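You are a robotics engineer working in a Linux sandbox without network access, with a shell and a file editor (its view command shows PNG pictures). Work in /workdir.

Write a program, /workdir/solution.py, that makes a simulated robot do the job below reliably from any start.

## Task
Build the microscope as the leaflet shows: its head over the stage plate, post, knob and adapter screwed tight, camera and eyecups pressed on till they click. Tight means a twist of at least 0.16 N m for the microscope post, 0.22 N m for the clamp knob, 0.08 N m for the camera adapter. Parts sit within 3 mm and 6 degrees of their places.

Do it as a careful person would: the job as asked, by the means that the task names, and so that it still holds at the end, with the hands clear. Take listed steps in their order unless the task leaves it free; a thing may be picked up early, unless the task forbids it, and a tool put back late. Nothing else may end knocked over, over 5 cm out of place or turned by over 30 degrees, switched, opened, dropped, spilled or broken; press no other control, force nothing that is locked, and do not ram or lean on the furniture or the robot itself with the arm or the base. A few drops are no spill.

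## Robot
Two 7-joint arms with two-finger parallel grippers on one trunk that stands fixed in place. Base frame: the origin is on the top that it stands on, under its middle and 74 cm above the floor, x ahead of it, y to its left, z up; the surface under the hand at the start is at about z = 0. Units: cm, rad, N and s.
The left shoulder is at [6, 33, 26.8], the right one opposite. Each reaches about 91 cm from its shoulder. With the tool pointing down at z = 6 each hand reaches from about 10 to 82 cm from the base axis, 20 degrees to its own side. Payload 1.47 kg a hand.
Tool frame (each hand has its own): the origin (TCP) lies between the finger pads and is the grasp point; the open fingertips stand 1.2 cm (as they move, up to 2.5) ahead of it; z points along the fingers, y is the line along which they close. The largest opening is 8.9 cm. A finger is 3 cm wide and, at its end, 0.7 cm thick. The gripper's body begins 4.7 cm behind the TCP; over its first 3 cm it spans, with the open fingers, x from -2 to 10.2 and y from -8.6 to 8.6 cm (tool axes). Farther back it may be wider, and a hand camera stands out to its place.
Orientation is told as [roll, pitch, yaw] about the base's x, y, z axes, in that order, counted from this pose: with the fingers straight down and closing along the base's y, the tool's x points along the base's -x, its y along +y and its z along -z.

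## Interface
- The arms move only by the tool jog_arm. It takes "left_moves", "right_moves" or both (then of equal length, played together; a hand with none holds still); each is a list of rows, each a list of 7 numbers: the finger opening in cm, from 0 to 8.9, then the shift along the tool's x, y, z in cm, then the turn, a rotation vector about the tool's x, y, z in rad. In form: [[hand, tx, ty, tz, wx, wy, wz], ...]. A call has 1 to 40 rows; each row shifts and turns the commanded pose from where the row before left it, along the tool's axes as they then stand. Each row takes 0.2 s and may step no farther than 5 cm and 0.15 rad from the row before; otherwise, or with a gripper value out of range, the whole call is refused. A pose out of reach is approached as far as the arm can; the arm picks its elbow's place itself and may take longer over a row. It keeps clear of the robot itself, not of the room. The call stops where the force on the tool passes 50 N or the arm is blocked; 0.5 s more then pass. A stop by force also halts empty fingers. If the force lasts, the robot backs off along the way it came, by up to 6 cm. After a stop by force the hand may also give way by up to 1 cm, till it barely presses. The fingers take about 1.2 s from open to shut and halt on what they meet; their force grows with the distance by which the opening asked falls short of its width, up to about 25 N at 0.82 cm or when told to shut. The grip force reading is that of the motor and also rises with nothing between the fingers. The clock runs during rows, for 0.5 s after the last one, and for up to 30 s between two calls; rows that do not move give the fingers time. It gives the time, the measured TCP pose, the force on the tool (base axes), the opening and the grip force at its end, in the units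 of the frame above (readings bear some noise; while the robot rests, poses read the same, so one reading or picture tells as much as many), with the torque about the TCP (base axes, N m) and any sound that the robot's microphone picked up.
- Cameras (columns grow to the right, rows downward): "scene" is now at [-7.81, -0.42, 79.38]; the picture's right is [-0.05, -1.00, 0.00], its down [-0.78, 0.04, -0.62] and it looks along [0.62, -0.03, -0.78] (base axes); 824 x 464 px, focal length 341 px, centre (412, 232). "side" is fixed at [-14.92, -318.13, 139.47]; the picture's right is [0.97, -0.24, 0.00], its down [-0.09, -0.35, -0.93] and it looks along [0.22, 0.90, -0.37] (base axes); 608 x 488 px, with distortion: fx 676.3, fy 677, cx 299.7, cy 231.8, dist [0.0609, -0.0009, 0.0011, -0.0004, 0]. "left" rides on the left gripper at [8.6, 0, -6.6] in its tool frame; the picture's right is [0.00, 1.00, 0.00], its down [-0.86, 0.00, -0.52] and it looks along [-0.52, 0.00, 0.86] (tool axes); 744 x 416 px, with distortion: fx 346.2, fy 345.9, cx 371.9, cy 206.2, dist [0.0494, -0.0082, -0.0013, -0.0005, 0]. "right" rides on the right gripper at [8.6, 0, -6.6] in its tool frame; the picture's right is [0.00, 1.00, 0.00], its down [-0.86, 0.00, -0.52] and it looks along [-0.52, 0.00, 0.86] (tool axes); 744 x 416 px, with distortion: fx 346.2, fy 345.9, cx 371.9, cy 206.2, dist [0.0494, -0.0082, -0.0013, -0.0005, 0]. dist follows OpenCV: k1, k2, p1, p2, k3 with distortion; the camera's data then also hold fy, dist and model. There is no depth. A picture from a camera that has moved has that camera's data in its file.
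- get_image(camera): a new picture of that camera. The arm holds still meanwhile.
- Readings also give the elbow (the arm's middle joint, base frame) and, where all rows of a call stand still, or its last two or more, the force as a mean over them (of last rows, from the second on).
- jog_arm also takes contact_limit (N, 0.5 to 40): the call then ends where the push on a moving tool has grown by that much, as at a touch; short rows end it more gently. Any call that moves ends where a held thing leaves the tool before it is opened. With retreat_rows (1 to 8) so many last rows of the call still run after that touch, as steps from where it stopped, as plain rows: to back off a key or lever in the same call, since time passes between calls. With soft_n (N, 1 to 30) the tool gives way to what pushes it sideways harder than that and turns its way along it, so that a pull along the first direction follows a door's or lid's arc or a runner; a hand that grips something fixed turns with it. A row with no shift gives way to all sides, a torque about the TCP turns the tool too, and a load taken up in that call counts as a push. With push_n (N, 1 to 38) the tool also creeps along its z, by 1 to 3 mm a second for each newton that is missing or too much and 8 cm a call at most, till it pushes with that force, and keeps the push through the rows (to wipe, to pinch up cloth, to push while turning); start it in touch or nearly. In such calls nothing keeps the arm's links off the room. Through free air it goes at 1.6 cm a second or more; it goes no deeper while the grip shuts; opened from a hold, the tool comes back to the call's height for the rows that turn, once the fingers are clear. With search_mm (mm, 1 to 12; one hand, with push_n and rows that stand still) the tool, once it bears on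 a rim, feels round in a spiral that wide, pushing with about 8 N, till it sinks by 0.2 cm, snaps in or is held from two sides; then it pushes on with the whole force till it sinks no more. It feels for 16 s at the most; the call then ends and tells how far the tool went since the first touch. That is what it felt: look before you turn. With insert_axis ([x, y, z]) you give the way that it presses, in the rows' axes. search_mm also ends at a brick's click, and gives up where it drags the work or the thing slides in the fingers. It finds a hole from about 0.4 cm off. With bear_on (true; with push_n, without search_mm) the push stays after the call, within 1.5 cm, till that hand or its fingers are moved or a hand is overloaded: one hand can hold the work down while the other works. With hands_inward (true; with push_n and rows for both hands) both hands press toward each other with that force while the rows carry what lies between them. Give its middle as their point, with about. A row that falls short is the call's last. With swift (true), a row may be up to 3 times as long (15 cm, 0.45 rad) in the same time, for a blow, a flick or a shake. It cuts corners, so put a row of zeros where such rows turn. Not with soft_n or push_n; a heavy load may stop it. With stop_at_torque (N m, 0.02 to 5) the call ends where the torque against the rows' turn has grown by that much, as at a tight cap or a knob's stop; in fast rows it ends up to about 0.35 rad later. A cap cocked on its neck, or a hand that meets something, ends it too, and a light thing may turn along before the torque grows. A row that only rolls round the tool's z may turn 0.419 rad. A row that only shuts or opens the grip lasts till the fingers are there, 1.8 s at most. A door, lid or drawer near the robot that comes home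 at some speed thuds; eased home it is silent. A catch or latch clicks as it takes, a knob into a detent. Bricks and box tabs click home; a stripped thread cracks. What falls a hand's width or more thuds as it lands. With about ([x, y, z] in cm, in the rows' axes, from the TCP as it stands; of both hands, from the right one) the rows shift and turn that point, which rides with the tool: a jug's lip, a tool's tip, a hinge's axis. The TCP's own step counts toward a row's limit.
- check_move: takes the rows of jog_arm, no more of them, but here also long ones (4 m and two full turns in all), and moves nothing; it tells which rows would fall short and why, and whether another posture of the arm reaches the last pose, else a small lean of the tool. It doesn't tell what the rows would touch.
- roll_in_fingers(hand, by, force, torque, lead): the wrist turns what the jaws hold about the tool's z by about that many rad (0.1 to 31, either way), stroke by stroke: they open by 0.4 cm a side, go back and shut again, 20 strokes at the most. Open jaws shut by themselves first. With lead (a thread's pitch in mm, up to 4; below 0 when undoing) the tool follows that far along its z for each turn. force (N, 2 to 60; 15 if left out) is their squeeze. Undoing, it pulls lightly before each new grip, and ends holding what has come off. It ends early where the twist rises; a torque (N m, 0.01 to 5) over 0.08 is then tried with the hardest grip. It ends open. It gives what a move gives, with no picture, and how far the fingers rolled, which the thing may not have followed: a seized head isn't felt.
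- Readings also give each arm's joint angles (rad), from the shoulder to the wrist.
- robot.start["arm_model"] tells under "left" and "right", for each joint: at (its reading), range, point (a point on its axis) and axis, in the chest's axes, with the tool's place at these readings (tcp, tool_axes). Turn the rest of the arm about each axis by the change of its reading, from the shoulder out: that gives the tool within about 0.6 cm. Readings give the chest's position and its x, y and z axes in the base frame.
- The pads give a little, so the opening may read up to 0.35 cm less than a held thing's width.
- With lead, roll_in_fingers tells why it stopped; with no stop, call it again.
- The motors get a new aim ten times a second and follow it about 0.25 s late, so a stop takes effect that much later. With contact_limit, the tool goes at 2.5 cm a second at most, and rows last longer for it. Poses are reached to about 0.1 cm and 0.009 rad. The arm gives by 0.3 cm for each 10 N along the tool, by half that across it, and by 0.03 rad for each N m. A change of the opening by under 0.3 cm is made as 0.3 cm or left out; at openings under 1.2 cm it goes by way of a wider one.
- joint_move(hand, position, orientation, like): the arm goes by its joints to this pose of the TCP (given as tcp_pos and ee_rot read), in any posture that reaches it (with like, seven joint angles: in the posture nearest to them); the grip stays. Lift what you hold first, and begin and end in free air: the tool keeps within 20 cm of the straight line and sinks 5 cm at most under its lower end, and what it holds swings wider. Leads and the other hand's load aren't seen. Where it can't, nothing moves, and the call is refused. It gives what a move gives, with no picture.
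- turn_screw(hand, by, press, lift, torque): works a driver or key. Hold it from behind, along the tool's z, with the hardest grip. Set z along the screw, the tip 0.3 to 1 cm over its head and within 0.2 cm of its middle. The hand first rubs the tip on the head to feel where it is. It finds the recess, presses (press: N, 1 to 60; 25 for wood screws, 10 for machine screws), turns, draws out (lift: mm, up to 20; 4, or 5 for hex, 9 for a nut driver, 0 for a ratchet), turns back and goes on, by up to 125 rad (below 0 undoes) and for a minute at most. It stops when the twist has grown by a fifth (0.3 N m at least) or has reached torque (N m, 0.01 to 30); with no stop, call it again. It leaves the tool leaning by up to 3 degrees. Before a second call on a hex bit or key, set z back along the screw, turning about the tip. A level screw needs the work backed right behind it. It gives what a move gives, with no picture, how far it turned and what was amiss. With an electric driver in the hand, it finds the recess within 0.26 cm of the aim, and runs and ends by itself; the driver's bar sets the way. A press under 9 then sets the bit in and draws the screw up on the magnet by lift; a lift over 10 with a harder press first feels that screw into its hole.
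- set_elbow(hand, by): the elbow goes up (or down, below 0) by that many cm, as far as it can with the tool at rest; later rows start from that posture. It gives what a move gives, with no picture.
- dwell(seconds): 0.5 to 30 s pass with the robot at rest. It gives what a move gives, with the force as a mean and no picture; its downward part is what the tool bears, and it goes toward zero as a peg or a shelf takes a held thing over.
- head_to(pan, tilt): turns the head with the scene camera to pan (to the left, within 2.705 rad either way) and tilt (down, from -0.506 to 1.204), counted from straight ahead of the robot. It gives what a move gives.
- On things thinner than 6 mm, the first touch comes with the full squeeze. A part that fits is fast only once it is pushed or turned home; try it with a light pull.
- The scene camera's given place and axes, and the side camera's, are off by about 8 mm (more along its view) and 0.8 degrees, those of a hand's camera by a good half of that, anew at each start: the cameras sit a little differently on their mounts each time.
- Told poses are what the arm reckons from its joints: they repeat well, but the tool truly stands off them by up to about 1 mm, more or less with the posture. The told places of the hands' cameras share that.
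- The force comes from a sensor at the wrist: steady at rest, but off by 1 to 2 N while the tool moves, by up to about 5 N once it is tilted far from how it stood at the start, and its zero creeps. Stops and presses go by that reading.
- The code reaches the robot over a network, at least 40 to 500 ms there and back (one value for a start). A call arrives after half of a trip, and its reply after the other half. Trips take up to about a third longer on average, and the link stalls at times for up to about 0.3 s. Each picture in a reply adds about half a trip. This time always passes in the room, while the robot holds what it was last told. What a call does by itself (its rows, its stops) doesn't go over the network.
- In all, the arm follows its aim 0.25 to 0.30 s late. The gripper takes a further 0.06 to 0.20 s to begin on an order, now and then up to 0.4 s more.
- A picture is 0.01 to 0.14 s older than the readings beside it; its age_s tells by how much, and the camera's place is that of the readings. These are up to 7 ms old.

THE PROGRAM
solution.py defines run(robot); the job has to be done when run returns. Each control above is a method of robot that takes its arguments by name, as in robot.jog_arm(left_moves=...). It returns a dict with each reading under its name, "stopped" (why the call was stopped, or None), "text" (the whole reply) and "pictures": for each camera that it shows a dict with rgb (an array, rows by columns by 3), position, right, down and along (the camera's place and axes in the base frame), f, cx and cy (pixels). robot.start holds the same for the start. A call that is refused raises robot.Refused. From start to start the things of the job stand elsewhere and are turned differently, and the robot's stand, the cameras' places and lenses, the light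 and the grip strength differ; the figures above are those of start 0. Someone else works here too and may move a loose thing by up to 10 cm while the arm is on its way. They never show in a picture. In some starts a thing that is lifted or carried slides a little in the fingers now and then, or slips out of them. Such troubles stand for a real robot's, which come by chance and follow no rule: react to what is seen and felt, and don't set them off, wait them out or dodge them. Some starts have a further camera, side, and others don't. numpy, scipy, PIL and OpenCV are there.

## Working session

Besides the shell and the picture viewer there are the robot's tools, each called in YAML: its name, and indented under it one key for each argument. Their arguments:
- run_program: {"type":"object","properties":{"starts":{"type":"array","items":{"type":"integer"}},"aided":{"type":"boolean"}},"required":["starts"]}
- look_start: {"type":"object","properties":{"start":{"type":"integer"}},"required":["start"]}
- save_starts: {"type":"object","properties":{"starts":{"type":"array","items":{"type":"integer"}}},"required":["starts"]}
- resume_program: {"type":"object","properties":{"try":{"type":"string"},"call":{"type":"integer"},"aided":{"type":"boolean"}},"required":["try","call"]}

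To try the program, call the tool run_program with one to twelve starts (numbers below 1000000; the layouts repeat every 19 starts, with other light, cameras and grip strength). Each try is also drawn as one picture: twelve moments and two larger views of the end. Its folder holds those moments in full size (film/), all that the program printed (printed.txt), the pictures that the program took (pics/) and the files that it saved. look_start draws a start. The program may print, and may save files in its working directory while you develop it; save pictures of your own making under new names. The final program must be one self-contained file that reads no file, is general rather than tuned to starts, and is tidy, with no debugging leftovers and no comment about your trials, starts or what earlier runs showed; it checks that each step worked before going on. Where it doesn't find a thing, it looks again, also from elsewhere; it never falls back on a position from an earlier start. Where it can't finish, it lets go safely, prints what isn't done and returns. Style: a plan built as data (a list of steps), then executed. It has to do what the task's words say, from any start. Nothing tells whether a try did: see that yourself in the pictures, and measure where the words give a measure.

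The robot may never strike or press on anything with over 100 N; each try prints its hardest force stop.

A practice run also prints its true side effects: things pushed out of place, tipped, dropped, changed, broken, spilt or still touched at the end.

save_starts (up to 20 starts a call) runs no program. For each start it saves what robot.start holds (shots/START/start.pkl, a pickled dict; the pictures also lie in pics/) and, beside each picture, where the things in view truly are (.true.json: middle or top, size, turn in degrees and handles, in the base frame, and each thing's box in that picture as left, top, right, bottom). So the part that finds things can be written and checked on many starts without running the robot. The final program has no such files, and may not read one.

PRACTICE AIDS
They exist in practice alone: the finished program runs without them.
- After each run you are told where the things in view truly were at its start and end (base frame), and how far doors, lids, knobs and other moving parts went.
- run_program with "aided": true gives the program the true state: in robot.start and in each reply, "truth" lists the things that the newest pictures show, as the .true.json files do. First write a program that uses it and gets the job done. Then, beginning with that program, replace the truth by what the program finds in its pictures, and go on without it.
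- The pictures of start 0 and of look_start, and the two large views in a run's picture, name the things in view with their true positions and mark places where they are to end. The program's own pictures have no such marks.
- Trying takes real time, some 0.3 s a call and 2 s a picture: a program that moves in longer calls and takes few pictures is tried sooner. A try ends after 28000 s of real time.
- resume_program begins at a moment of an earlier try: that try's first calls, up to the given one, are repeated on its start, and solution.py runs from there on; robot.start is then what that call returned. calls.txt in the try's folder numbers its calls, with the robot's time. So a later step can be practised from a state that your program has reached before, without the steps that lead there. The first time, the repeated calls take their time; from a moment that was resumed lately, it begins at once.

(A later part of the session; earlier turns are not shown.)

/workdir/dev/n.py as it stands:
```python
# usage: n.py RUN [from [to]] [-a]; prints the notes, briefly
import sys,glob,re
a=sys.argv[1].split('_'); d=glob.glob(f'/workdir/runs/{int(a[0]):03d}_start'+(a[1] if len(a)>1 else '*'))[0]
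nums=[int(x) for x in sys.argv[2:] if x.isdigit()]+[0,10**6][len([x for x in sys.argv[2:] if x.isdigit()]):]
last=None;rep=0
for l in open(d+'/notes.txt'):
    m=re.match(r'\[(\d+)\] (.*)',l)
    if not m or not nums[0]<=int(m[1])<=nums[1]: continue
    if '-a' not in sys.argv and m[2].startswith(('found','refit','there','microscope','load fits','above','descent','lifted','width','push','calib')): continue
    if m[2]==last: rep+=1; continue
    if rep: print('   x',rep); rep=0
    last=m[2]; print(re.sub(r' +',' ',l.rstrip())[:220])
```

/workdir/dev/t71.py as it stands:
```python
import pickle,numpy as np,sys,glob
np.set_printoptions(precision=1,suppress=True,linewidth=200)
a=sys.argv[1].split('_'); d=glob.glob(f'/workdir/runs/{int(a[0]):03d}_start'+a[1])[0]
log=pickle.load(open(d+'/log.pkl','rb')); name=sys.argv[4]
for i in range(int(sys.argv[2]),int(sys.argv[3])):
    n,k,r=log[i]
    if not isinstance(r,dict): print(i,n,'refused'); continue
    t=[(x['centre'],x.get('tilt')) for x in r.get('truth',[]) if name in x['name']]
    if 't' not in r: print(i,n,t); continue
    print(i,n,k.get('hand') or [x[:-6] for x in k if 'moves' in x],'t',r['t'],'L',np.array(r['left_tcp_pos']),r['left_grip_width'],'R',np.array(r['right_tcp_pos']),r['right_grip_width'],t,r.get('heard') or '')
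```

run_program:
  starts: [183,184,185,186,187,188]
  aided: true

```text
start 183: the program ran to its end; ended at 1654 s after 737 calls; force stops 0; side effects: none; picture: runs/064_start183/film.png
truly, at the start (base frame, cm): stage plate middle [50.8, 30.8, 0.8], turned 73.0 degrees; spot lamp middle [53.1, -29.0, 1.5], turned -57.0 degrees; spot lamp middle [67.5, -32.6, 1.4], turned -123.0 degrees; spacer sleeve middle [57.8, -16.8, 6.2], turned -39.0 degrees; focus arm middle [45.9, -18.5, 3.7], turned 90.0 degrees; microscope head middle [39.2, -32.5, 6.6], turned 151.0 degrees; eyepiece middle [41.5, 16.5, 3.2], turned 90.0 degrees; eyepiece middle [48.0, 16.5, 3.2], turned 90.0 degrees; microscope post middle [51.2, 10.2, 2.4], turned 90.0 degrees; clamp knob middle [55.2, 23.5, 1.7], turned 73.0 degrees; eyecup middle [54.7, 16.5, 1.5], turned 90.0 degrees; eyecup middle [61.5, 16.5, 1.5], turned 90.0 degrees; camera adapter middle [37.8, 22.9, 2.6], turned 51.0 degrees; microscope camera middle [69.9, 22.7, 1.9], turned -156.0 degrees; microscope leaflet middle [20.1, -0.4, 13.3], turned 80.0 degrees; microscope base middle [51.5, -3.0, 2.2], turned 90.0 degrees
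truly, at the end (base frame, cm): stage plate middle [52.0, -3.0, 2.7], turned -32.0 degrees; spot lamp middle [52.0, -8.0, 6.1], turned 90.0 degrees; spot lamp middle [52.1, 1.9, 6.1], turned -90.0 degrees; spacer sleeve middle [43.6, -3.0, 7.8], turned -10.0 degrees; focus arm middle [48.5, -3.0, 16.3], turned 90.0 degrees; microscope head middle [54.1, -2.9, 17.0], turned 89.0 degrees; eyepiece middle [59.3, 0.1, 22.3], turned 54.0 degrees; eyepiece middle [59.2, -6.1, 22.3], turned 110.0 degrees; microscope post middle [43.6, -3.0, 11.4], turned 83.0 degrees; clamp knob middle [43.6, -3.0, 20.2], turned 55.0 degrees; eyecup middle [61.2, 0.0, 24.2], turned 93.0 degrees; eyecup middle [61.1, -6.1, 24.2], turned 67.0 degrees; camera adapter middle [51.9, -2.9, 21.8], turned 65.0 degrees; microscope camera middle [51.9, -2.9, 24.8], turned 173.0 degrees
Setback with the right lamp: the fingers missed the lamp.
Setback with the right lamp: the right hand finds no way with the lamp.
The microscope is built.
cpu 168

start 184: the program ran to its end; ended at 1622 s after 691 calls; force stops 0; side effects: none; picture: runs/064_start184/film.png
truly, at the start (base frame, cm): stage plate middle [37.9, 24.4, 1.0], turned 114.0 degrees; spot lamp middle [57.6, -34.5, 1.5], turned -174.0 degrees; spot lamp middle [67.6, -7.0, 0.8], turned 144.0 degrees; spacer sleeve middle [57.7, -23.8, 6.2], turned -125.0 degrees; focus arm middle [45.9, -23.5, 3.7], turned 90.0 degrees; microscope head middle [47.1, -36.5, 6.6], turned 90.0 degrees; eyepiece middle [42.4, 11.9, 3.2], turned 35.0 degrees; eyepiece middle [48.0, 11.5, 3.2], turned 90.0 degrees; microscope post middle [51.3, 5.1, 2.4], turned 90.0 degrees; clamp knob middle [50.8, 28.7, 1.0], turned 145.0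 degrees; eyecup middle [54.7, 11.5, 1.5], turned 90.0 degrees; eyecup middle [61.5, 11.5, 1.5], turned 90.0 degrees; camera adapter middle [68.9, 16.0, 1.9], turned -141.0 degrees; microscope camera middle [61.0, 23.8, 2.6], turned 111.0 degrees; microscope leaflet middle [22.0, -1.2, 13.3], turned 92.0 degrees; microscope base middle [51.5, -8.0, 2.2], turned 90.0 degrees
truly, at the end (base frame, cm): stage plate middle [52.0, -8.0, 2.7], turned -3.0 degrees; spot lamp middle [52.0, -13.0, 6.1], turned 90.0 degrees; spot lamp middle [52.0, -3.1, 6.1], turned -90.0 degrees; spacer sleeve middle [43.6, -8.0, 7.8], turned -141.0 degrees; focus arm middle [48.4, -8.0, 16.3], turned 90.0 degrees; microscope head middle [54.1, -8.0, 17.0], turned 90.0 degrees; eyepiece middle [59.2, -11.0, 22.4], turned 74.0 degrees; eyepiece middle [59.2, -4.9, 22.3], turned 99.0 degrees; microscope post middle [43.6, -8.0, 11.4], turned 75.0 degrees; clamp knob middle [43.6, -8.0, 20.2], turned 91.0 degrees; eyecup middle [61.1, -11.0, 24.2], turned 99.0 degrees; eyecup middle [61.1, -4.9, 24.2], turned 88.0 degrees; camera adapter middle [51.9, -8.0, 21.8], turned 82.0 degrees; microscope camera middle [51.9, -8.0, 24.8], turned 82.0 degrees
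truly, parts that move: postal box inner wall turns from 90 (shut) to 0 (open) degrees: 0 at the start, 0 to 0 on the way, 0 at the end
The microscope is built.
cpu 160

start 185: the program ran to its end; ended at 1381 s after 638 calls; force stops 0; side effects: none; picture: runs/064_start185/film.png
truly, at the start (base frame, cm): stage plate middle [39.4, 33.7, 1.1], turned -28.0 degrees; spot lamp middle [37.4, -26.2, 1.5], turned 141.0 degrees; spot lamp middle [71.2, 7.8, 0.9], turned 133.0 degrees; spacer sleeve middle [59.2, -11.5, 6.2], turned -170.0 degrees; focus arm middle [45.9, -13.5, 3.7], turned 90.0 degrees; microscope head middle [47.1, -30.3, 6.6], turned 37.0 degrees; eyepiece middle [41.5, 21.5, 3.2], turned 90.0 degrees; eyepiece middle [48.0, 21.5, 3.2], turned 90.0 degrees; microscope post middle [51.3, 15.1, 2.4], turned 90.0 degrees; clamp knob middle [68.3, 20.3, 1.0], turned 106.0 degrees; eyecup middle [54.4, 20.1, 1.5], turned -172.0 degrees; eyecup middle [61.5, 21.5, 1.5], turned 90.0 degrees; camera adapter middle [54.3, 40.8, 1.9], turned -60.0 degrees; microscope camera middle [68.6, 29.5, 1.9], turned -161.0 degrees; microscope base middle [51.5, 2.0, 2.2], turned 90.0 degrees; work tray middle [51.5, 2.0, 1.1], turned 90.0 degrees
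truly, at the end (base frame, cm): stage plate middle [52.0, 2.0, 2.7], turned -59.0 degrees; spot lamp middle [52.1, 6.9, 6.1], turned -90.0 degrees; spot lamp middle [52.1, -3.0, 6.1], turned 90.0 degrees; spacer sleeve middle [43.6, 2.0, 7.8], turned -140.0 degrees; focus arm middle [48.5, 2.0, 16.3], turned 90.0 degrees; microscope head middle [54.2, 2.0, 17.0], turned 90.0 degrees; eyepiece middle [59.3, -1.1, 22.3], turned 178.0 degrees; eyepiece middle [59.3, 5.1, 22.3], turned 141.0 degrees; microscope post middle [43.7, 2.0, 11.4], turned 133.0 degrees; clamp knob middle [43.7, 2.0, 20.2], turned 39.0 degrees; eyecup middle [61.2, -1.1, 24.2], turned -109.0 degrees; eyecup middle [61.2, 5.1, 24.2], turned 90.0 degrees; camera adapter middle [52.0, 2.0, 21.8], turned -75.0 degrees; microscope camera middle [52.0, 2.0, 24.8], turned 163.0 degrees
The microscope is built.
cpu 242

start 186: the program ran to its end; ended at 1520 s after 748 calls; force stops 0; side effects: none; picture: runs/064_start186/film.png
truly, at the start (base frame, cm): stage plate middle [24.8, 35.3, 0.4], turned -130.0 degrees; spot lamp middle [65.4, -6.8, 0.8], turned -157.0 degrees; spot lamp middle [28.3, -25.5, 0.8], turned -26.0 degrees; spacer sleeve middle [52.0, -13.5, 6.2], turned -1.0 degrees; focus arm middle [40.9, -13.5, 3.7], turned 90.0 degrees; microscope head middle [40.2, -24.2, 6.6], turned 90.0 degrees; eyepiece middle [36.5, 21.5, 3.2], turned 90.0 degrees; eyepiece middle [43.0, 21.5, 3.2], turned 90.0 degrees; microscope post middle [46.3, 15.1, 2.4], turned 90.0 degrees; clamp knob middle [38.7, 36.6, 1.0], turned 136.0 degrees; eyecup middle [49.7, 21.5, 1.5], turned 90.0 degrees; eyecup middle [56.5, 21.5, 1.5], turned 90.0 degrees; camera adapter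 middle [62.0, 27.1, 2.4], turned -56.0 degrees; microscope camera middle [64.1, 17.6, 1.9], turned -9.0 degrees; microscope base middle [46.5, 2.0, 2.2], turned 90.0 degrees; work tray middle [46.5, 2.0, 1.1], turned 90.0 degrees
truly, at the end (base frame, cm): stage plate middle [46.8, 1.8, 2.7], turned -123.0 degrees; spot lamp middle [46.9, 6.8, 6.1], turned -89.0 degrees; spot lamp middle [47.0, -3.1, 6.1], turned 91.0 degrees; spacer sleeve middle [38.5, 1.7, 7.8], turned -75.0 degrees; focus arm middle [43.4, 1.8, 16.3], turned 91.0 degrees; microscope head middle [49.1, 1.9, 17.0], turned 91.0 degrees; eyepiece middle [54.1, 5.1, 22.4], turned -69.0 degrees; eyepiece middle [54.2, -1.1, 22.4], turned 120.0 degrees; microscope post middle [38.5, 1.7, 11.4], turned 168.0 degrees; clamp knob middle [38.5, 1.7, 20.2], turned 108.0 degrees; eyecup middle [56.1, -1.1, 24.2], turned 113.0 degrees; eyecup middle [56.0, 5.1, 24.2], turned 91.0 degrees; camera adapter middle [46.9, 1.9, 21.8], turned 40.0 degrees; microscope camera middle [46.9, 1.9, 24.8], turned -41.0 degrees
Setback with the stage plate: the right hand finds no way with the stage plate.
Setback with the right eyecup: the fingers missed the eyecup.
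The microscope is built.
cpu 179

start 187: the program ran to its end; ended at 845 s after 437 calls; force stops 0; side effects: ms lamp0 on the floor; picture: runs/064_start187/film.png
truly, at the start (base frame, cm): stage plate middle [32.0, 29.9, 0.4], turned -40.0 degrees; spot lamp middle [70.5, -6.2, 0.8], turned 166.0 degrees; spot lamp middle [66.1, 9.0, 1.5], turned 137.0 degrees; spacer sleeve middle [61.5, -13.5, 6.2], turned 90.0 degrees; focus arm middle [45.9, -13.5, 3.7], turned 90.0 degrees; microscope head middle [41.6, -25.5, 6.6], turned -175.0 degrees; eyepiece middle [39.6, 20.9, 3.2], turned 82.0 degrees; eyepiece middle [48.0, 21.5, 3.2], turned 90.0 degrees; microscope post middle [51.3, 15.1, 2.4], turned 90.0 degrees; clamp knob middle [60.3, 40.2, 1.0], turned 92.0 degrees; eyecup middle [54.7, 21.5, 1.5], turned 90.0 degrees; eyecup middle [63.2, 22.0, 1.5], turned 59.0 degrees; camera adapter middle [70.1, 22.1, 1.9], turned -15.0 degrees; microscope camera middle [49.3, 38.8, 1.9], turned -163.0 degrees; microscope leaflet middle [20.2, -4.5, 13.3], turned 95.0 degrees; microscope base middle [51.5, 2.0, 2.2], turned 90.0 degrees
truly, at the end (base frame, cm): stage plate middle [52.0, 2.0, 2.7], turned -55.0 degrees; spot lamp middle [77.3, -52.8, -72.2], turned -71.0 degrees; spot lamp middle [52.1, 7.0, 6.1], turned -90.0 degrees; spacer sleeve middle [36.7, -38.6, 5.5], turned 166.0 degrees; focus arm middle [45.9, -13.5, 3.7], turned 90.0 degrees; microscope head middle [41.6, -25.5, 6.6], turned -175.0 degrees; eyepiece middle [39.6, 20.9, 3.2], turned 82.0 degrees; eyepiece middle [48.0, 21.5, 3.2], turned 90.0 degrees; microscope post middle [51.3, 15.1, 2.4], turned 90.0 degrees; clamp knob middle [60.3, 40.2, 1.0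], turned 92.0 degrees; eyecup middle [54.7, 21.5, 1.5], turned 90.0 degrees; eyecup middle [63.2, 22.0, 1.5], turned 59.0 degrees; camera adapter middle [70.1, 22.1, 1.9], turned -15.0 degrees; microscope camera middle [49.3, 38.8, 1.9], turned -163.0 degrees
Setback with the left lamp: the lamp has slipped.
Setback with the right lamp: the lamp has slipped.
Setback with the right lamp: the lamp is not to be found.
Setback with the right lamp: the lamp is not to be found.
Setback with the right lamp: the lamp is not to be found.
Given up on the right lamp: the lamp is not to be found.
Not done: right lamp, post, sleeve, focus arm, clamp knob, focus arm over the stage, head, camera adapter, head over the stage, camera, left eyepiece, right eyepiece, head straight, left eyecup, right eyecup, head straight at the end.
cpu 217

start 188: the program ran to its end; ended at 1711 s after 679 calls; force stops 0; side effects: none; picture: runs/064_start188/film.png
truly, at the start (base frame, cm): stage plate middle [48.2, 22.7, 1.1], turned 168.0 degrees; spot lamp middle [69.3, -26.7, 1.1], turned 94.0 degrees; spot lamp middle [59.1, -31.8, 1.5], turned 175.0 degrees; spacer sleeve middle [55.8, -23.5, 6.2], turned 1.0 degrees; focus arm middle [45.9, -23.5, 3.7], turned 90.0 degrees; microscope head middle [39.7, -39.7, 6.6], turned 52.0 degrees; eyepiece middle [41.5, 11.5, 3.2], turned 90.0 degrees; eyepiece middle [48.0, 11.5, 3.2], turned 90.0 degrees; microscope post middle [51.3, 5.1, 2.4], turned 90.0 degrees; clamp knob middle [69.9, -7.6, 1.0], turned 166.0 degrees; eyecup middle [54.0, 10.9, 1.5], turned 99.0 degrees; eyecup middle [61.5, 11.5, 1.5], turned 90.0 degrees; camera adapter middle [54.9, 21.8, 2.6], turned -84.0 degrees; microscope camera middle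 [64.5, 19.9, 2.6], turned -22.0 degrees; microscope base middle [51.5, -8.0, 2.2], turned 90.0 degrees; work tray middle [51.5, -8.0, 1.1], turned 90.0 degrees
truly, at the end (base frame, cm): stage plate middle [52.0, -7.9, 2.7], turned 138.0 degrees; spot lamp middle [52.0, -3.0, 6.1], turned -90.0 degrees; spot lamp middle [52.0, -12.9, 6.1], turned 90.0 degrees; spacer sleeve middle [43.6, -8.0, 7.8], turned -15.0 degrees; focus arm middle [48.4, -8.1, 16.3], turned 89.0 degrees; microscope head middle [54.2, -8.0, 17.0], turned 91.0 degrees; eyepiece middle [59.3, -11.1, 22.4], turned 124.0 degrees; eyepiece middle [59.2, -4.9, 22.3], turned 97.0 degrees; microscope post middle [43.6, -8.0, 11.4], turned 76.0 degrees; clamp knob middle [43.6, -8.0, 20.2], turned -120.0 degrees; eyecup middle [61.2, -11.1, 24.2], turned 66.0 degrees; eyecup middle [61.1, -4.8, 24.2], turned 80.0 degrees; camera adapter middle [51.9, -8.1, 21.8], turned -52.0 degrees; microscope camera middle [51.9, -8.1, 24.8], turned -47.0 degrees
The microscope is built.
cpu 157
```

```bash
cd /workdir && python3 dev/n.py 064_187 70 260 | cut -c1-190 | head -60
```

```text
[73] load stage plate [ 0.04 -0.01 0.05] [-0. -0.03 -0. ] sight 0.06 0.73
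[77] load stage plate [ 0. -0. 0.] [-0. -0. 0.] sight 0.06 0.66
[78] == stage plate hover t 157.20
[79] load stage plate [-0. -0.01 -0. ] [-0. -0. -0.] sight 0.04 0.49
[79] sight [-0.02 0.02 0. ] 0.63
   x 1
[82] press [-0.12 0.01 0.22] [-1.7 2. 3.2] 5.71
[83] rub [0.05 0.02 0.01] [1. 0.4 2.5] 5.71
[89] seated stage plate [-0.09 -0.02 -0.07] [ 0.08 -0.17 -0. ] 0.62
[89] == left lamp t 177.20
[89] leg lamp 12.37 right 26 1.50 [39.48 27.6 1.31] False
[98] leg lamp 13.13 right 26 1.50 [39.48 27.6 1.31] False
[108] load lamp [-0.03 0.02 -0.04] [-0. 0.01 0. ] sight 0.01 0.55
[113] load lamp [-0.01 0.02 -0.02] [ 0. 0. -0.] sight -0.03 0.59
[116] put down [ 0.04 0.05 -0.05] [-0.5 -4.2 2.7]
[118] leg lamp 4.07 left 3 0.45 [51.95 8.34 2.32] True
[127] leg lamp 3.92 left 3 0.45 [51.95 8.34 2.32] True
[137] STOP jog_arm stopped in row 4 (left hand): the held thing left the tool; the commanded pose is now the measured one
[137] TROUBLE the lamp has slipped stopped in row 4 (left hand): the held thing left the tool; the commanded pose is now the measured one ['', '']
[151] seek lamp [[ 0.87 0.49 0.02] / [39.52 27.58 1.46]] 0.60
[151] leg lamp 5.18 left 3 0.45 [51.95 8.34 2.32] True
[156] leg lamp 5.31 left 3 0.45 [51.95 8.34 2.32] True
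[166] load lamp [-0. -0. -0.] [-0. -0.01 0. ] sight -0.03 0.44
[170] load lamp [0.01 0. 0.02] [ 0. -0.01 -0. ] sight -0.04 0.55
[171] == left lamp hover t 325.60
[172] load lamp [0. 0. 0.] [ 0. 0. -0.] sight -0.02 0.52
[172] sight [-0.05 0.01 0. ] 0.69
[172] sight [-0.07 0.01 -0.01] 0.70
[175] press [-0.01 0.07 0.08] [-0.1 0.3 3.1] 1.20
[181] seated left lamp [-0. 0.02 0.13] [-0.01 2.23 -0.51] 0.61
[181] == right lamp t 338.10
[181] leg lamp 9.93 right 43 2.00 [ 54.03 -28.82 1.31] False
[190] leg lamp 9.97 right 43 2.00 [ 54.03 -28.82 1.31] False
[201] load lamp [0.05 0.01 0.06] [-0. 0.01 0.01] sight -0.11 0.50
[202] HEARD thud
[202] STOP joint_move stopped (right hand): the held thing left the tool; the commanded pose is now the measured one
[202] TROUBLE the lamp has slipped stopped (right hand): the held thing left the tool; the commanded pose is now the measured one ['', 'thud']
[203] HEARD thud, thud
[212] seek lamp [[ -0.93 -0.05 0.38] / [ 81.5 -28.65 0.37]] 0.02
[234] seek lamp [[-0.19 0.94 0.28] / [72.99 10.06 0.41]] 0.04
```

```bash
cd /workdir && python3 dev/t71.py 064_187 196 206 'spot lamp' | cut -c1-260; wc -l src/*.py
```

```text
196 jog_arm ['right'] t 370.9 L [33.  39.9 42. ] 2.6 R [70.9 -9.8  6.8] 2.6 [([70.5, -6.2, 0.8], 88), ([52.1, 7.0, 6.1], 2)] 
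197 jog_arm ['right'] t 373.0 L [33.  39.9 42. ] 2.6 R [71.1 -8.9  3.5] 2.6 [([70.5, -6.2, 0.8], 88), ([52.1, 7.0, 6.1], 2)] 
198 get_image [([70.5, -6.2, 0.8], 88), ([52.1, 7.0, 6.1], 2)]
199 jog_arm ['right'] t 374.6 L [33.  39.9 42. ] 2.6 R [71.1 -8.9  3.5] 1.2 [([70.5, -6.2, 0.8], 88), ([52.1, 7.0, 6.1], 2)] 
200 jog_arm ['right'] t 377.2 L [33.  39.9 42. ] 2.6 R [71.1 -8.9  8.4] 1.2 [([70.5, -6.3, 5.8], 88), ([52.1, 7.0, 6.1], 2)] 
201 get_image [([70.5, -6.3, 5.8], 88), ([52.1, 7.0, 6.1], 2)]
202 joint_move right t 379.5 L [33.  39.9 42. ] 2.6 R [ 66.3 -18.6  23. ] 0.0 [([74.6, -20.0, -14.0], 163), ([52.1, 7.0, 6.1], 2)] thud
203 jog_arm ['right'] t 381.7 L [33.  39.9 42. ] 2.6 R [ 66.3 -18.5  22.9] 0.0 [([77.3, -52.8, -72.2], 97), ([52.1, 7.0, 6.1], 2)] thud, thud
204 jog_arm ['right'] t 384.0 L [33.  39.9 42. ] 2.6 R [ 66.3 -18.6  26.9] 0.0 [([77.3, -52.8, -72.2], 97), ([52.1, 7.0, 6.1], 2)] 
205 jog_arm ['right'] t 386.4 L [33.  39.9 42. ] 2.6 R [ 66.3 -18.6  26.8] 8.88 [([77.3, -52.8, -72.2], 97), ([52.1, 7.0, 6.1], 2)] 
   210 src/a_geometry.py
   101 src/b_parts.py
   296 src/c_vision.py
   296 src/d_arms.py
   215 src/e_bench.py
   262 src/f_survey.py
   359 src/g_grips.py
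    61 src/h_plan.py
   350 src/i_lookout.py
   460 src/j_job.py
  2610 total
```

```bash
cd /workdir && cat src/e_bench.py
```

```text
# ---------------------------------------------------------------- the bench and ways across it

WALL_FROM_MAT = 58.0
TRAVEL_ROOM, LEAST_ROOM = 2.0, 1.05
AMPLE_ROOM = (TRAVEL_ROOM, TRAVEL_ROOM, 4.5, 4.5)  # for the other arm, the links, the gripper and the load
SWIVEL = np.array([0.6, 0, -0.6, 0, 0, 0, 0])
DETOURS = tuple(product((2, 12), (-14, 14), (3, 14)))


class Bench:
    """What is known to stand on the bench and around it, and where the hands can go."""

    def __init__(self, hands):
        self.hands, self.things, self.room, self.unseen = hands, [], [], []
        self.built = {}

    def set_room(self, mat):
        """The bench top, the head camera's mast, and the wall with its switch box to the left of the mat."""
        self.room = [block('white', (-30, 120), (-120, 120), (-20, 0)), block('black', (-25, 1), (-5, 5), (0, 90)),
                     block('white', (-110, 100), (WALL_FROM_MAT, 90), (0, 120), T=mat),
                     block('white', (-27, 25), (WALL_FROM_MAT - 5, 90), (36, 70), T=mat)]

    def all(self, kind):
        return [thing for thing in self.things if thing.kind == kind]

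    def one(self, kind):
        return self.all(kind)[0]

    def loose(self, kind=None):
        parts = [thing for thing in self.things if thing.kind in GRIPS and not thing.built]
        return [part for part in parts if kind in (None, part.kind)]

    def seat_of(self, step):
        return self.built[step.host].T @ step.seat

    def riders(self, name):
        """A built part and all that sits on it."""
        return [self.built[name], *(thing for step in PLAN if isinstance(step, Step) and step.host == name
                                    and step.name in self.built for thing in self.riders(step.name))]

    def other(self, hand):
        return self.hands[self.hands[0] is hand]

    def hand_near(self, thing):
        return self.hands[0 if thing.T[1, 3] > 0 else 1]

    def solids(self, but=()):
        loads = [hand.load for hand in self.hands]
        return [s for thing in self.things if thing not in but and thing not in loads for s in thing.solids()]

    @contextmanager
    def missing(self, thing):
        """Keeps the hands out of the room around a part's last place while the part is sought."""
        self.unseen = [block('white', (-14, 14), (-14, 14), (1, 13), T=pose(thing.middle() * (1, 1, 0)))]
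        self.unseen += thing.solids() if thing.sunk else []
        try:
            yield
        finally:
            self.unseen = []

    def ground(self, xy):
        """The height of what a small thing would rest on at xy: the bench, the mat or the base."""
        points, height = np.concatenate([xy, np.zeros_like(xy[..., :1])], -1), 0.0
        for kind, half, top in (('mat', MAT_HALF, MAT_TOP), ('base', (11, 8.5), MAT_TOP + BASE_TOP)):
            for thing in self.all(kind):
                height = np.where((np.abs(apply(inverse(thing.T), points)[..., :2]) < half).all(-1), top, height)
        return height

    def gripper_room(self, tools, opening, but=(), enough=3.0):
        balls = gripper_balls(opening)
        return clearance([*self.solids(but), *self.room, *self.unseen], carried(balls, tools), balls[:, 3], enough)

    def load_room(self, kind, poses, but=()):
        balls = model_balls(kind)
        return clearance([*self.solids(but), *self.room, *self.unseen], carried(balls, poses), balls[:, 3], 5.0)

    def arm_room(self, hand, joints, extra=()):
        """How clear the links are of the room, of their own pedestal and of things, beyond a margin."""
        arm = hand.arm
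        moving, bulk = arm.links > 0, arm.bulk(joints)
        solids = [*self.solids(), *self.room, *self.unseen, *extra]
        room = clearance(solids, bulk[:, moving], arm.balls[moving, 3], 6.0)
        pedestal = rod('white', arm.points[1] * (1, 1, 0), arm.points[1] + 4 * Z, 9.0)
        balls = gripper_balls(WIDE_OPEN)
        own = clearance([pedestal, *extra], carried(balls, arm.tools(joints)), balls[:, 3], 6.0)
        return np.minimum(room, own) - ARM_ROOM

    def mutual_room(self, hand, joints):
        """How clear this arm is of the other one, beyond a margin."""
        other, balls = self.other(hand), gripper_balls(WIDE_OPEN)
        balls = np.vstack([balls[balls[:, 3] >= 1], [(0, y, 0, 2.5) for y in (-4, 0, 4)]])
        mine, theirs = (np.concatenate([h.arm.bulk(q), carried(balls, h.arm.tools(q))], 1)
                        for h, q in ((hand, joints), (other, other.joints)))
        radii = np.r_[hand.arm.balls[:, 3], balls[:, 3]]
        gaps = np.linalg.norm(mine[:, :, None] - theirs[0], axis=-1) - radii[:, None] - radii
        return gaps.min((1, 2)) - 3.0

    def travel_room(self, hand, joints):
        """For each posture: how clear the arm is of the other one, and how clear its links, gripper and load are."""
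        tools = hand.arm.tools(joints)
        gripper = self.gripper_room(tools, hand.width, enough=5.0)
        load = self.load_room(hand.load.kind, tools @ inverse(hand.grip)) if hand.load else gripper
        return np.c_[self.mutual_room(hand, joints), self.arm_room(hand, joints) + 1, gripper, load]

    def route(self, hand, goal, room, gain, detours=()):
        """Postures through which the joints can go straight to the posture `goal` with so much room.

        Where an end is tight, that room must grow by `gain` for each cm away from it.
        """
        start, arm = hand.joints, hand.arm
        ends = np.array([start, goal])
        tools = arm.tools(ends)
        lifts = [(0, 0, 8), (0, 0, 16), (-6, 0, 14), (-10, 0, 24), (0, 0, 26), *detours]
        raised, reached = arm.solve(np.array([shifted(T, lift) for T in tools for lift in lifts]),
                                    np.repeat(ends, len(lifts), 0))
        high = [[share * start[0] + (1 - share) * goal[0], -0.1, 0, 1.7, 0, 1.5, roll]
                for share in (0, 0.5, 1) for roll in (start[6], goal[6])]
        nodes = np.vstack([ends, raised[reached], high])
        end_room = np.minimum(self.travel_room(hand, ends) - 0.3, room)
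        cost = np.linalg.norm((nodes[:, None] - nodes) * (1.5, 1.5, 1, 1.2, 0.6, 0.6, 0.3), axis=-1) + 0.3
        passed = set()

        def passable(i, j):
            count = 3 + int(np.abs((nodes[j] - nodes[i]) * (2, 2, 1, 1.5, 1, 1, 0.5)).sum() / 0.06)
            postures = np.linspace(nodes[i], nodes[j], count)
            away = np.linalg.norm(arm.tools(postures)[:, None, :3, 3] - tools[:, :3, 3], axis=-1)
            wanted = np.minimum((end_room + gain * np.maximum(away[..., None] - 1, 0)).min(1), room)
            return (self.travel_room(hand, postures) >= wanted).all()

        while True:
            lengths, previous = shortest_path(np.where(np.isfinite(cost), cost, 0), indices=0, return_predecessors=True)
            if not np.isfinite(lengths[1]):
                return None
            path = [1]
            while path[0]:
                path.insert(0, previous[path[0]])
            for i, j in zip(path, path[1:]):
                if (i, j) not in passed and not passable(i, j):
                    cost[i, j] = cost[j, i] = np.inf
                    break
                passed.add((i, j))
            else:
                return nodes[path]

    def travel(self, hand, goal):
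        """Takes a hand to the posture `goal`; False, with no move, where there is no way."""
        if self.mutual_room(hand, goal)[0] < 0:
            return False
        wishes = ((AMPLE_ROOM, 0.25), (TRAVEL_ROOM, 0.25), (TRAVEL_ROOM, 0.03), (LEAST_ROOM, 0.03),
                  (LEAST_ROOM, 0.03, DETOURS))
        routes = (self.route(hand, goal, *wish) for wish in wishes)
        route = next((route for route in routes if route is not None), None)
        if route is None:
            return False
        for a, b in zip(route, route[1:]):
            hops = math.ceil(np.abs((b - a) * (1, 1, 1, 1, 0.8, 0.8, 0.4)).max() / 0.65 - 0.02)
            for posture in np.linspace(a, b, hops + 1)[1:]:
                hand.swing_to(posture)
        return True

    def postures(self, hand, tools, seeds=None):
        """Joint angles for each tool pose and how awkward they are; inf where the arm can't take the pose.

        Without seeds, the elbow leans inward where that gives a cramped arm more room.
        """
        q, reached = hand.arm.solve(tools, seeds)
        room = self.arm_room(hand, q, self.other(hand).berth)
        cost = (ramp(room, 3, 0) + 2 * ramp(q[:, 3], 1.1, 0.55) + 2 * ramp(q[:, 3], 2.85, 3.05)
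                + 3 * ramp(np.abs(q[:, 5]), 0.6, 0.15) + 2 * ramp(np.abs(q[:, [4, 6]]), 2.3, 3.0).sum(1)
                + 0.3 * np.abs(q[:, 4]) + 0.1 * np.abs(q[:, 6]))
        cost = np.where(reached & (room > 0), cost, np.inf)
        cramped = np.flatnonzero(reached & (room < 1.0) & (q[:, 0] < 0.5))
        if seeds is None and len(cramped):
            leaning, other_cost = self.postures(hand, tools[cramped], q[cramped] + SWIVEL)
            better = other_cost < cost[cramped]
            q[cramped[better]], cost[cramped[better]] = leaning[better], other_cost[better]
        return q, cost

    def go_to_any(self, hand, tools, costs=0.0):
        """Takes a hand to the handiest of several tool poses; returns its index, or None if none can be reached."""
        tools = np.asarray(tools)
        joints, cost = self.postures(hand, tools)
        room = self.travel_room(hand, joints).min(1)
        cost = cost + costs + 0.25 * np.abs(joints - hand.joints).sum(1) + 8 * ramp(room, TRAVEL_ROOM, LEAST_ROOM)
        cost[room < LEAST_ROOM] = np.inf
        for index in np.argsort(cost)[:6]:
            if np.isfinite(cost[index]) and self.travel(hand, joints[index]):
                return index
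        return None

    def park(self, hand):
        """Takes a hand up and as far out to its own side as there is room."""
        side = min(42.0, self.one('mat').T[1, 3] + 38) if hand.outward > 0 else 50.0
        places = np.array([(33, side, 42), (38, side - 4, 46), (30, side - 9, 48), (30, 29, 48), (30, 24, 48)])
        tools = [pose(place * (1, hand.outward, 1), spin(Z * yaw) @ TOOL_DOWN)
                 for place in places for yaw in np.arange(8) * PI / 4]
        if self.go_to_any(hand, tools, np.repeat([0, 2, 4, 6, 8], 8)) is None:
            raise NoWay(f'the {hand.side} hand finds no way aside')
        hand.berth = hand.arm.berth(hand.joints)

    def give_way_to(self, hand):
        """Parks the other hand; if this one hinders that, it is parked first."""
        try:
            self.park(self.other(hand))
        except NoWay:
            self.park(hand)
            self.park(self.other(hand))


def vantage(target, distance, heading, dip):
    """The tool pose from which the hand's camera looks at a target along a heading, dipped below the level."""
    along = spin(Z * heading) @ spin(Y * dip) @ X
    right = spin(Z * heading) @ Y
    return pose(target - distance * along, np.c_[right, np.cross(along, right), along]) @ inverse(CAMERA_MOUNT)
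```

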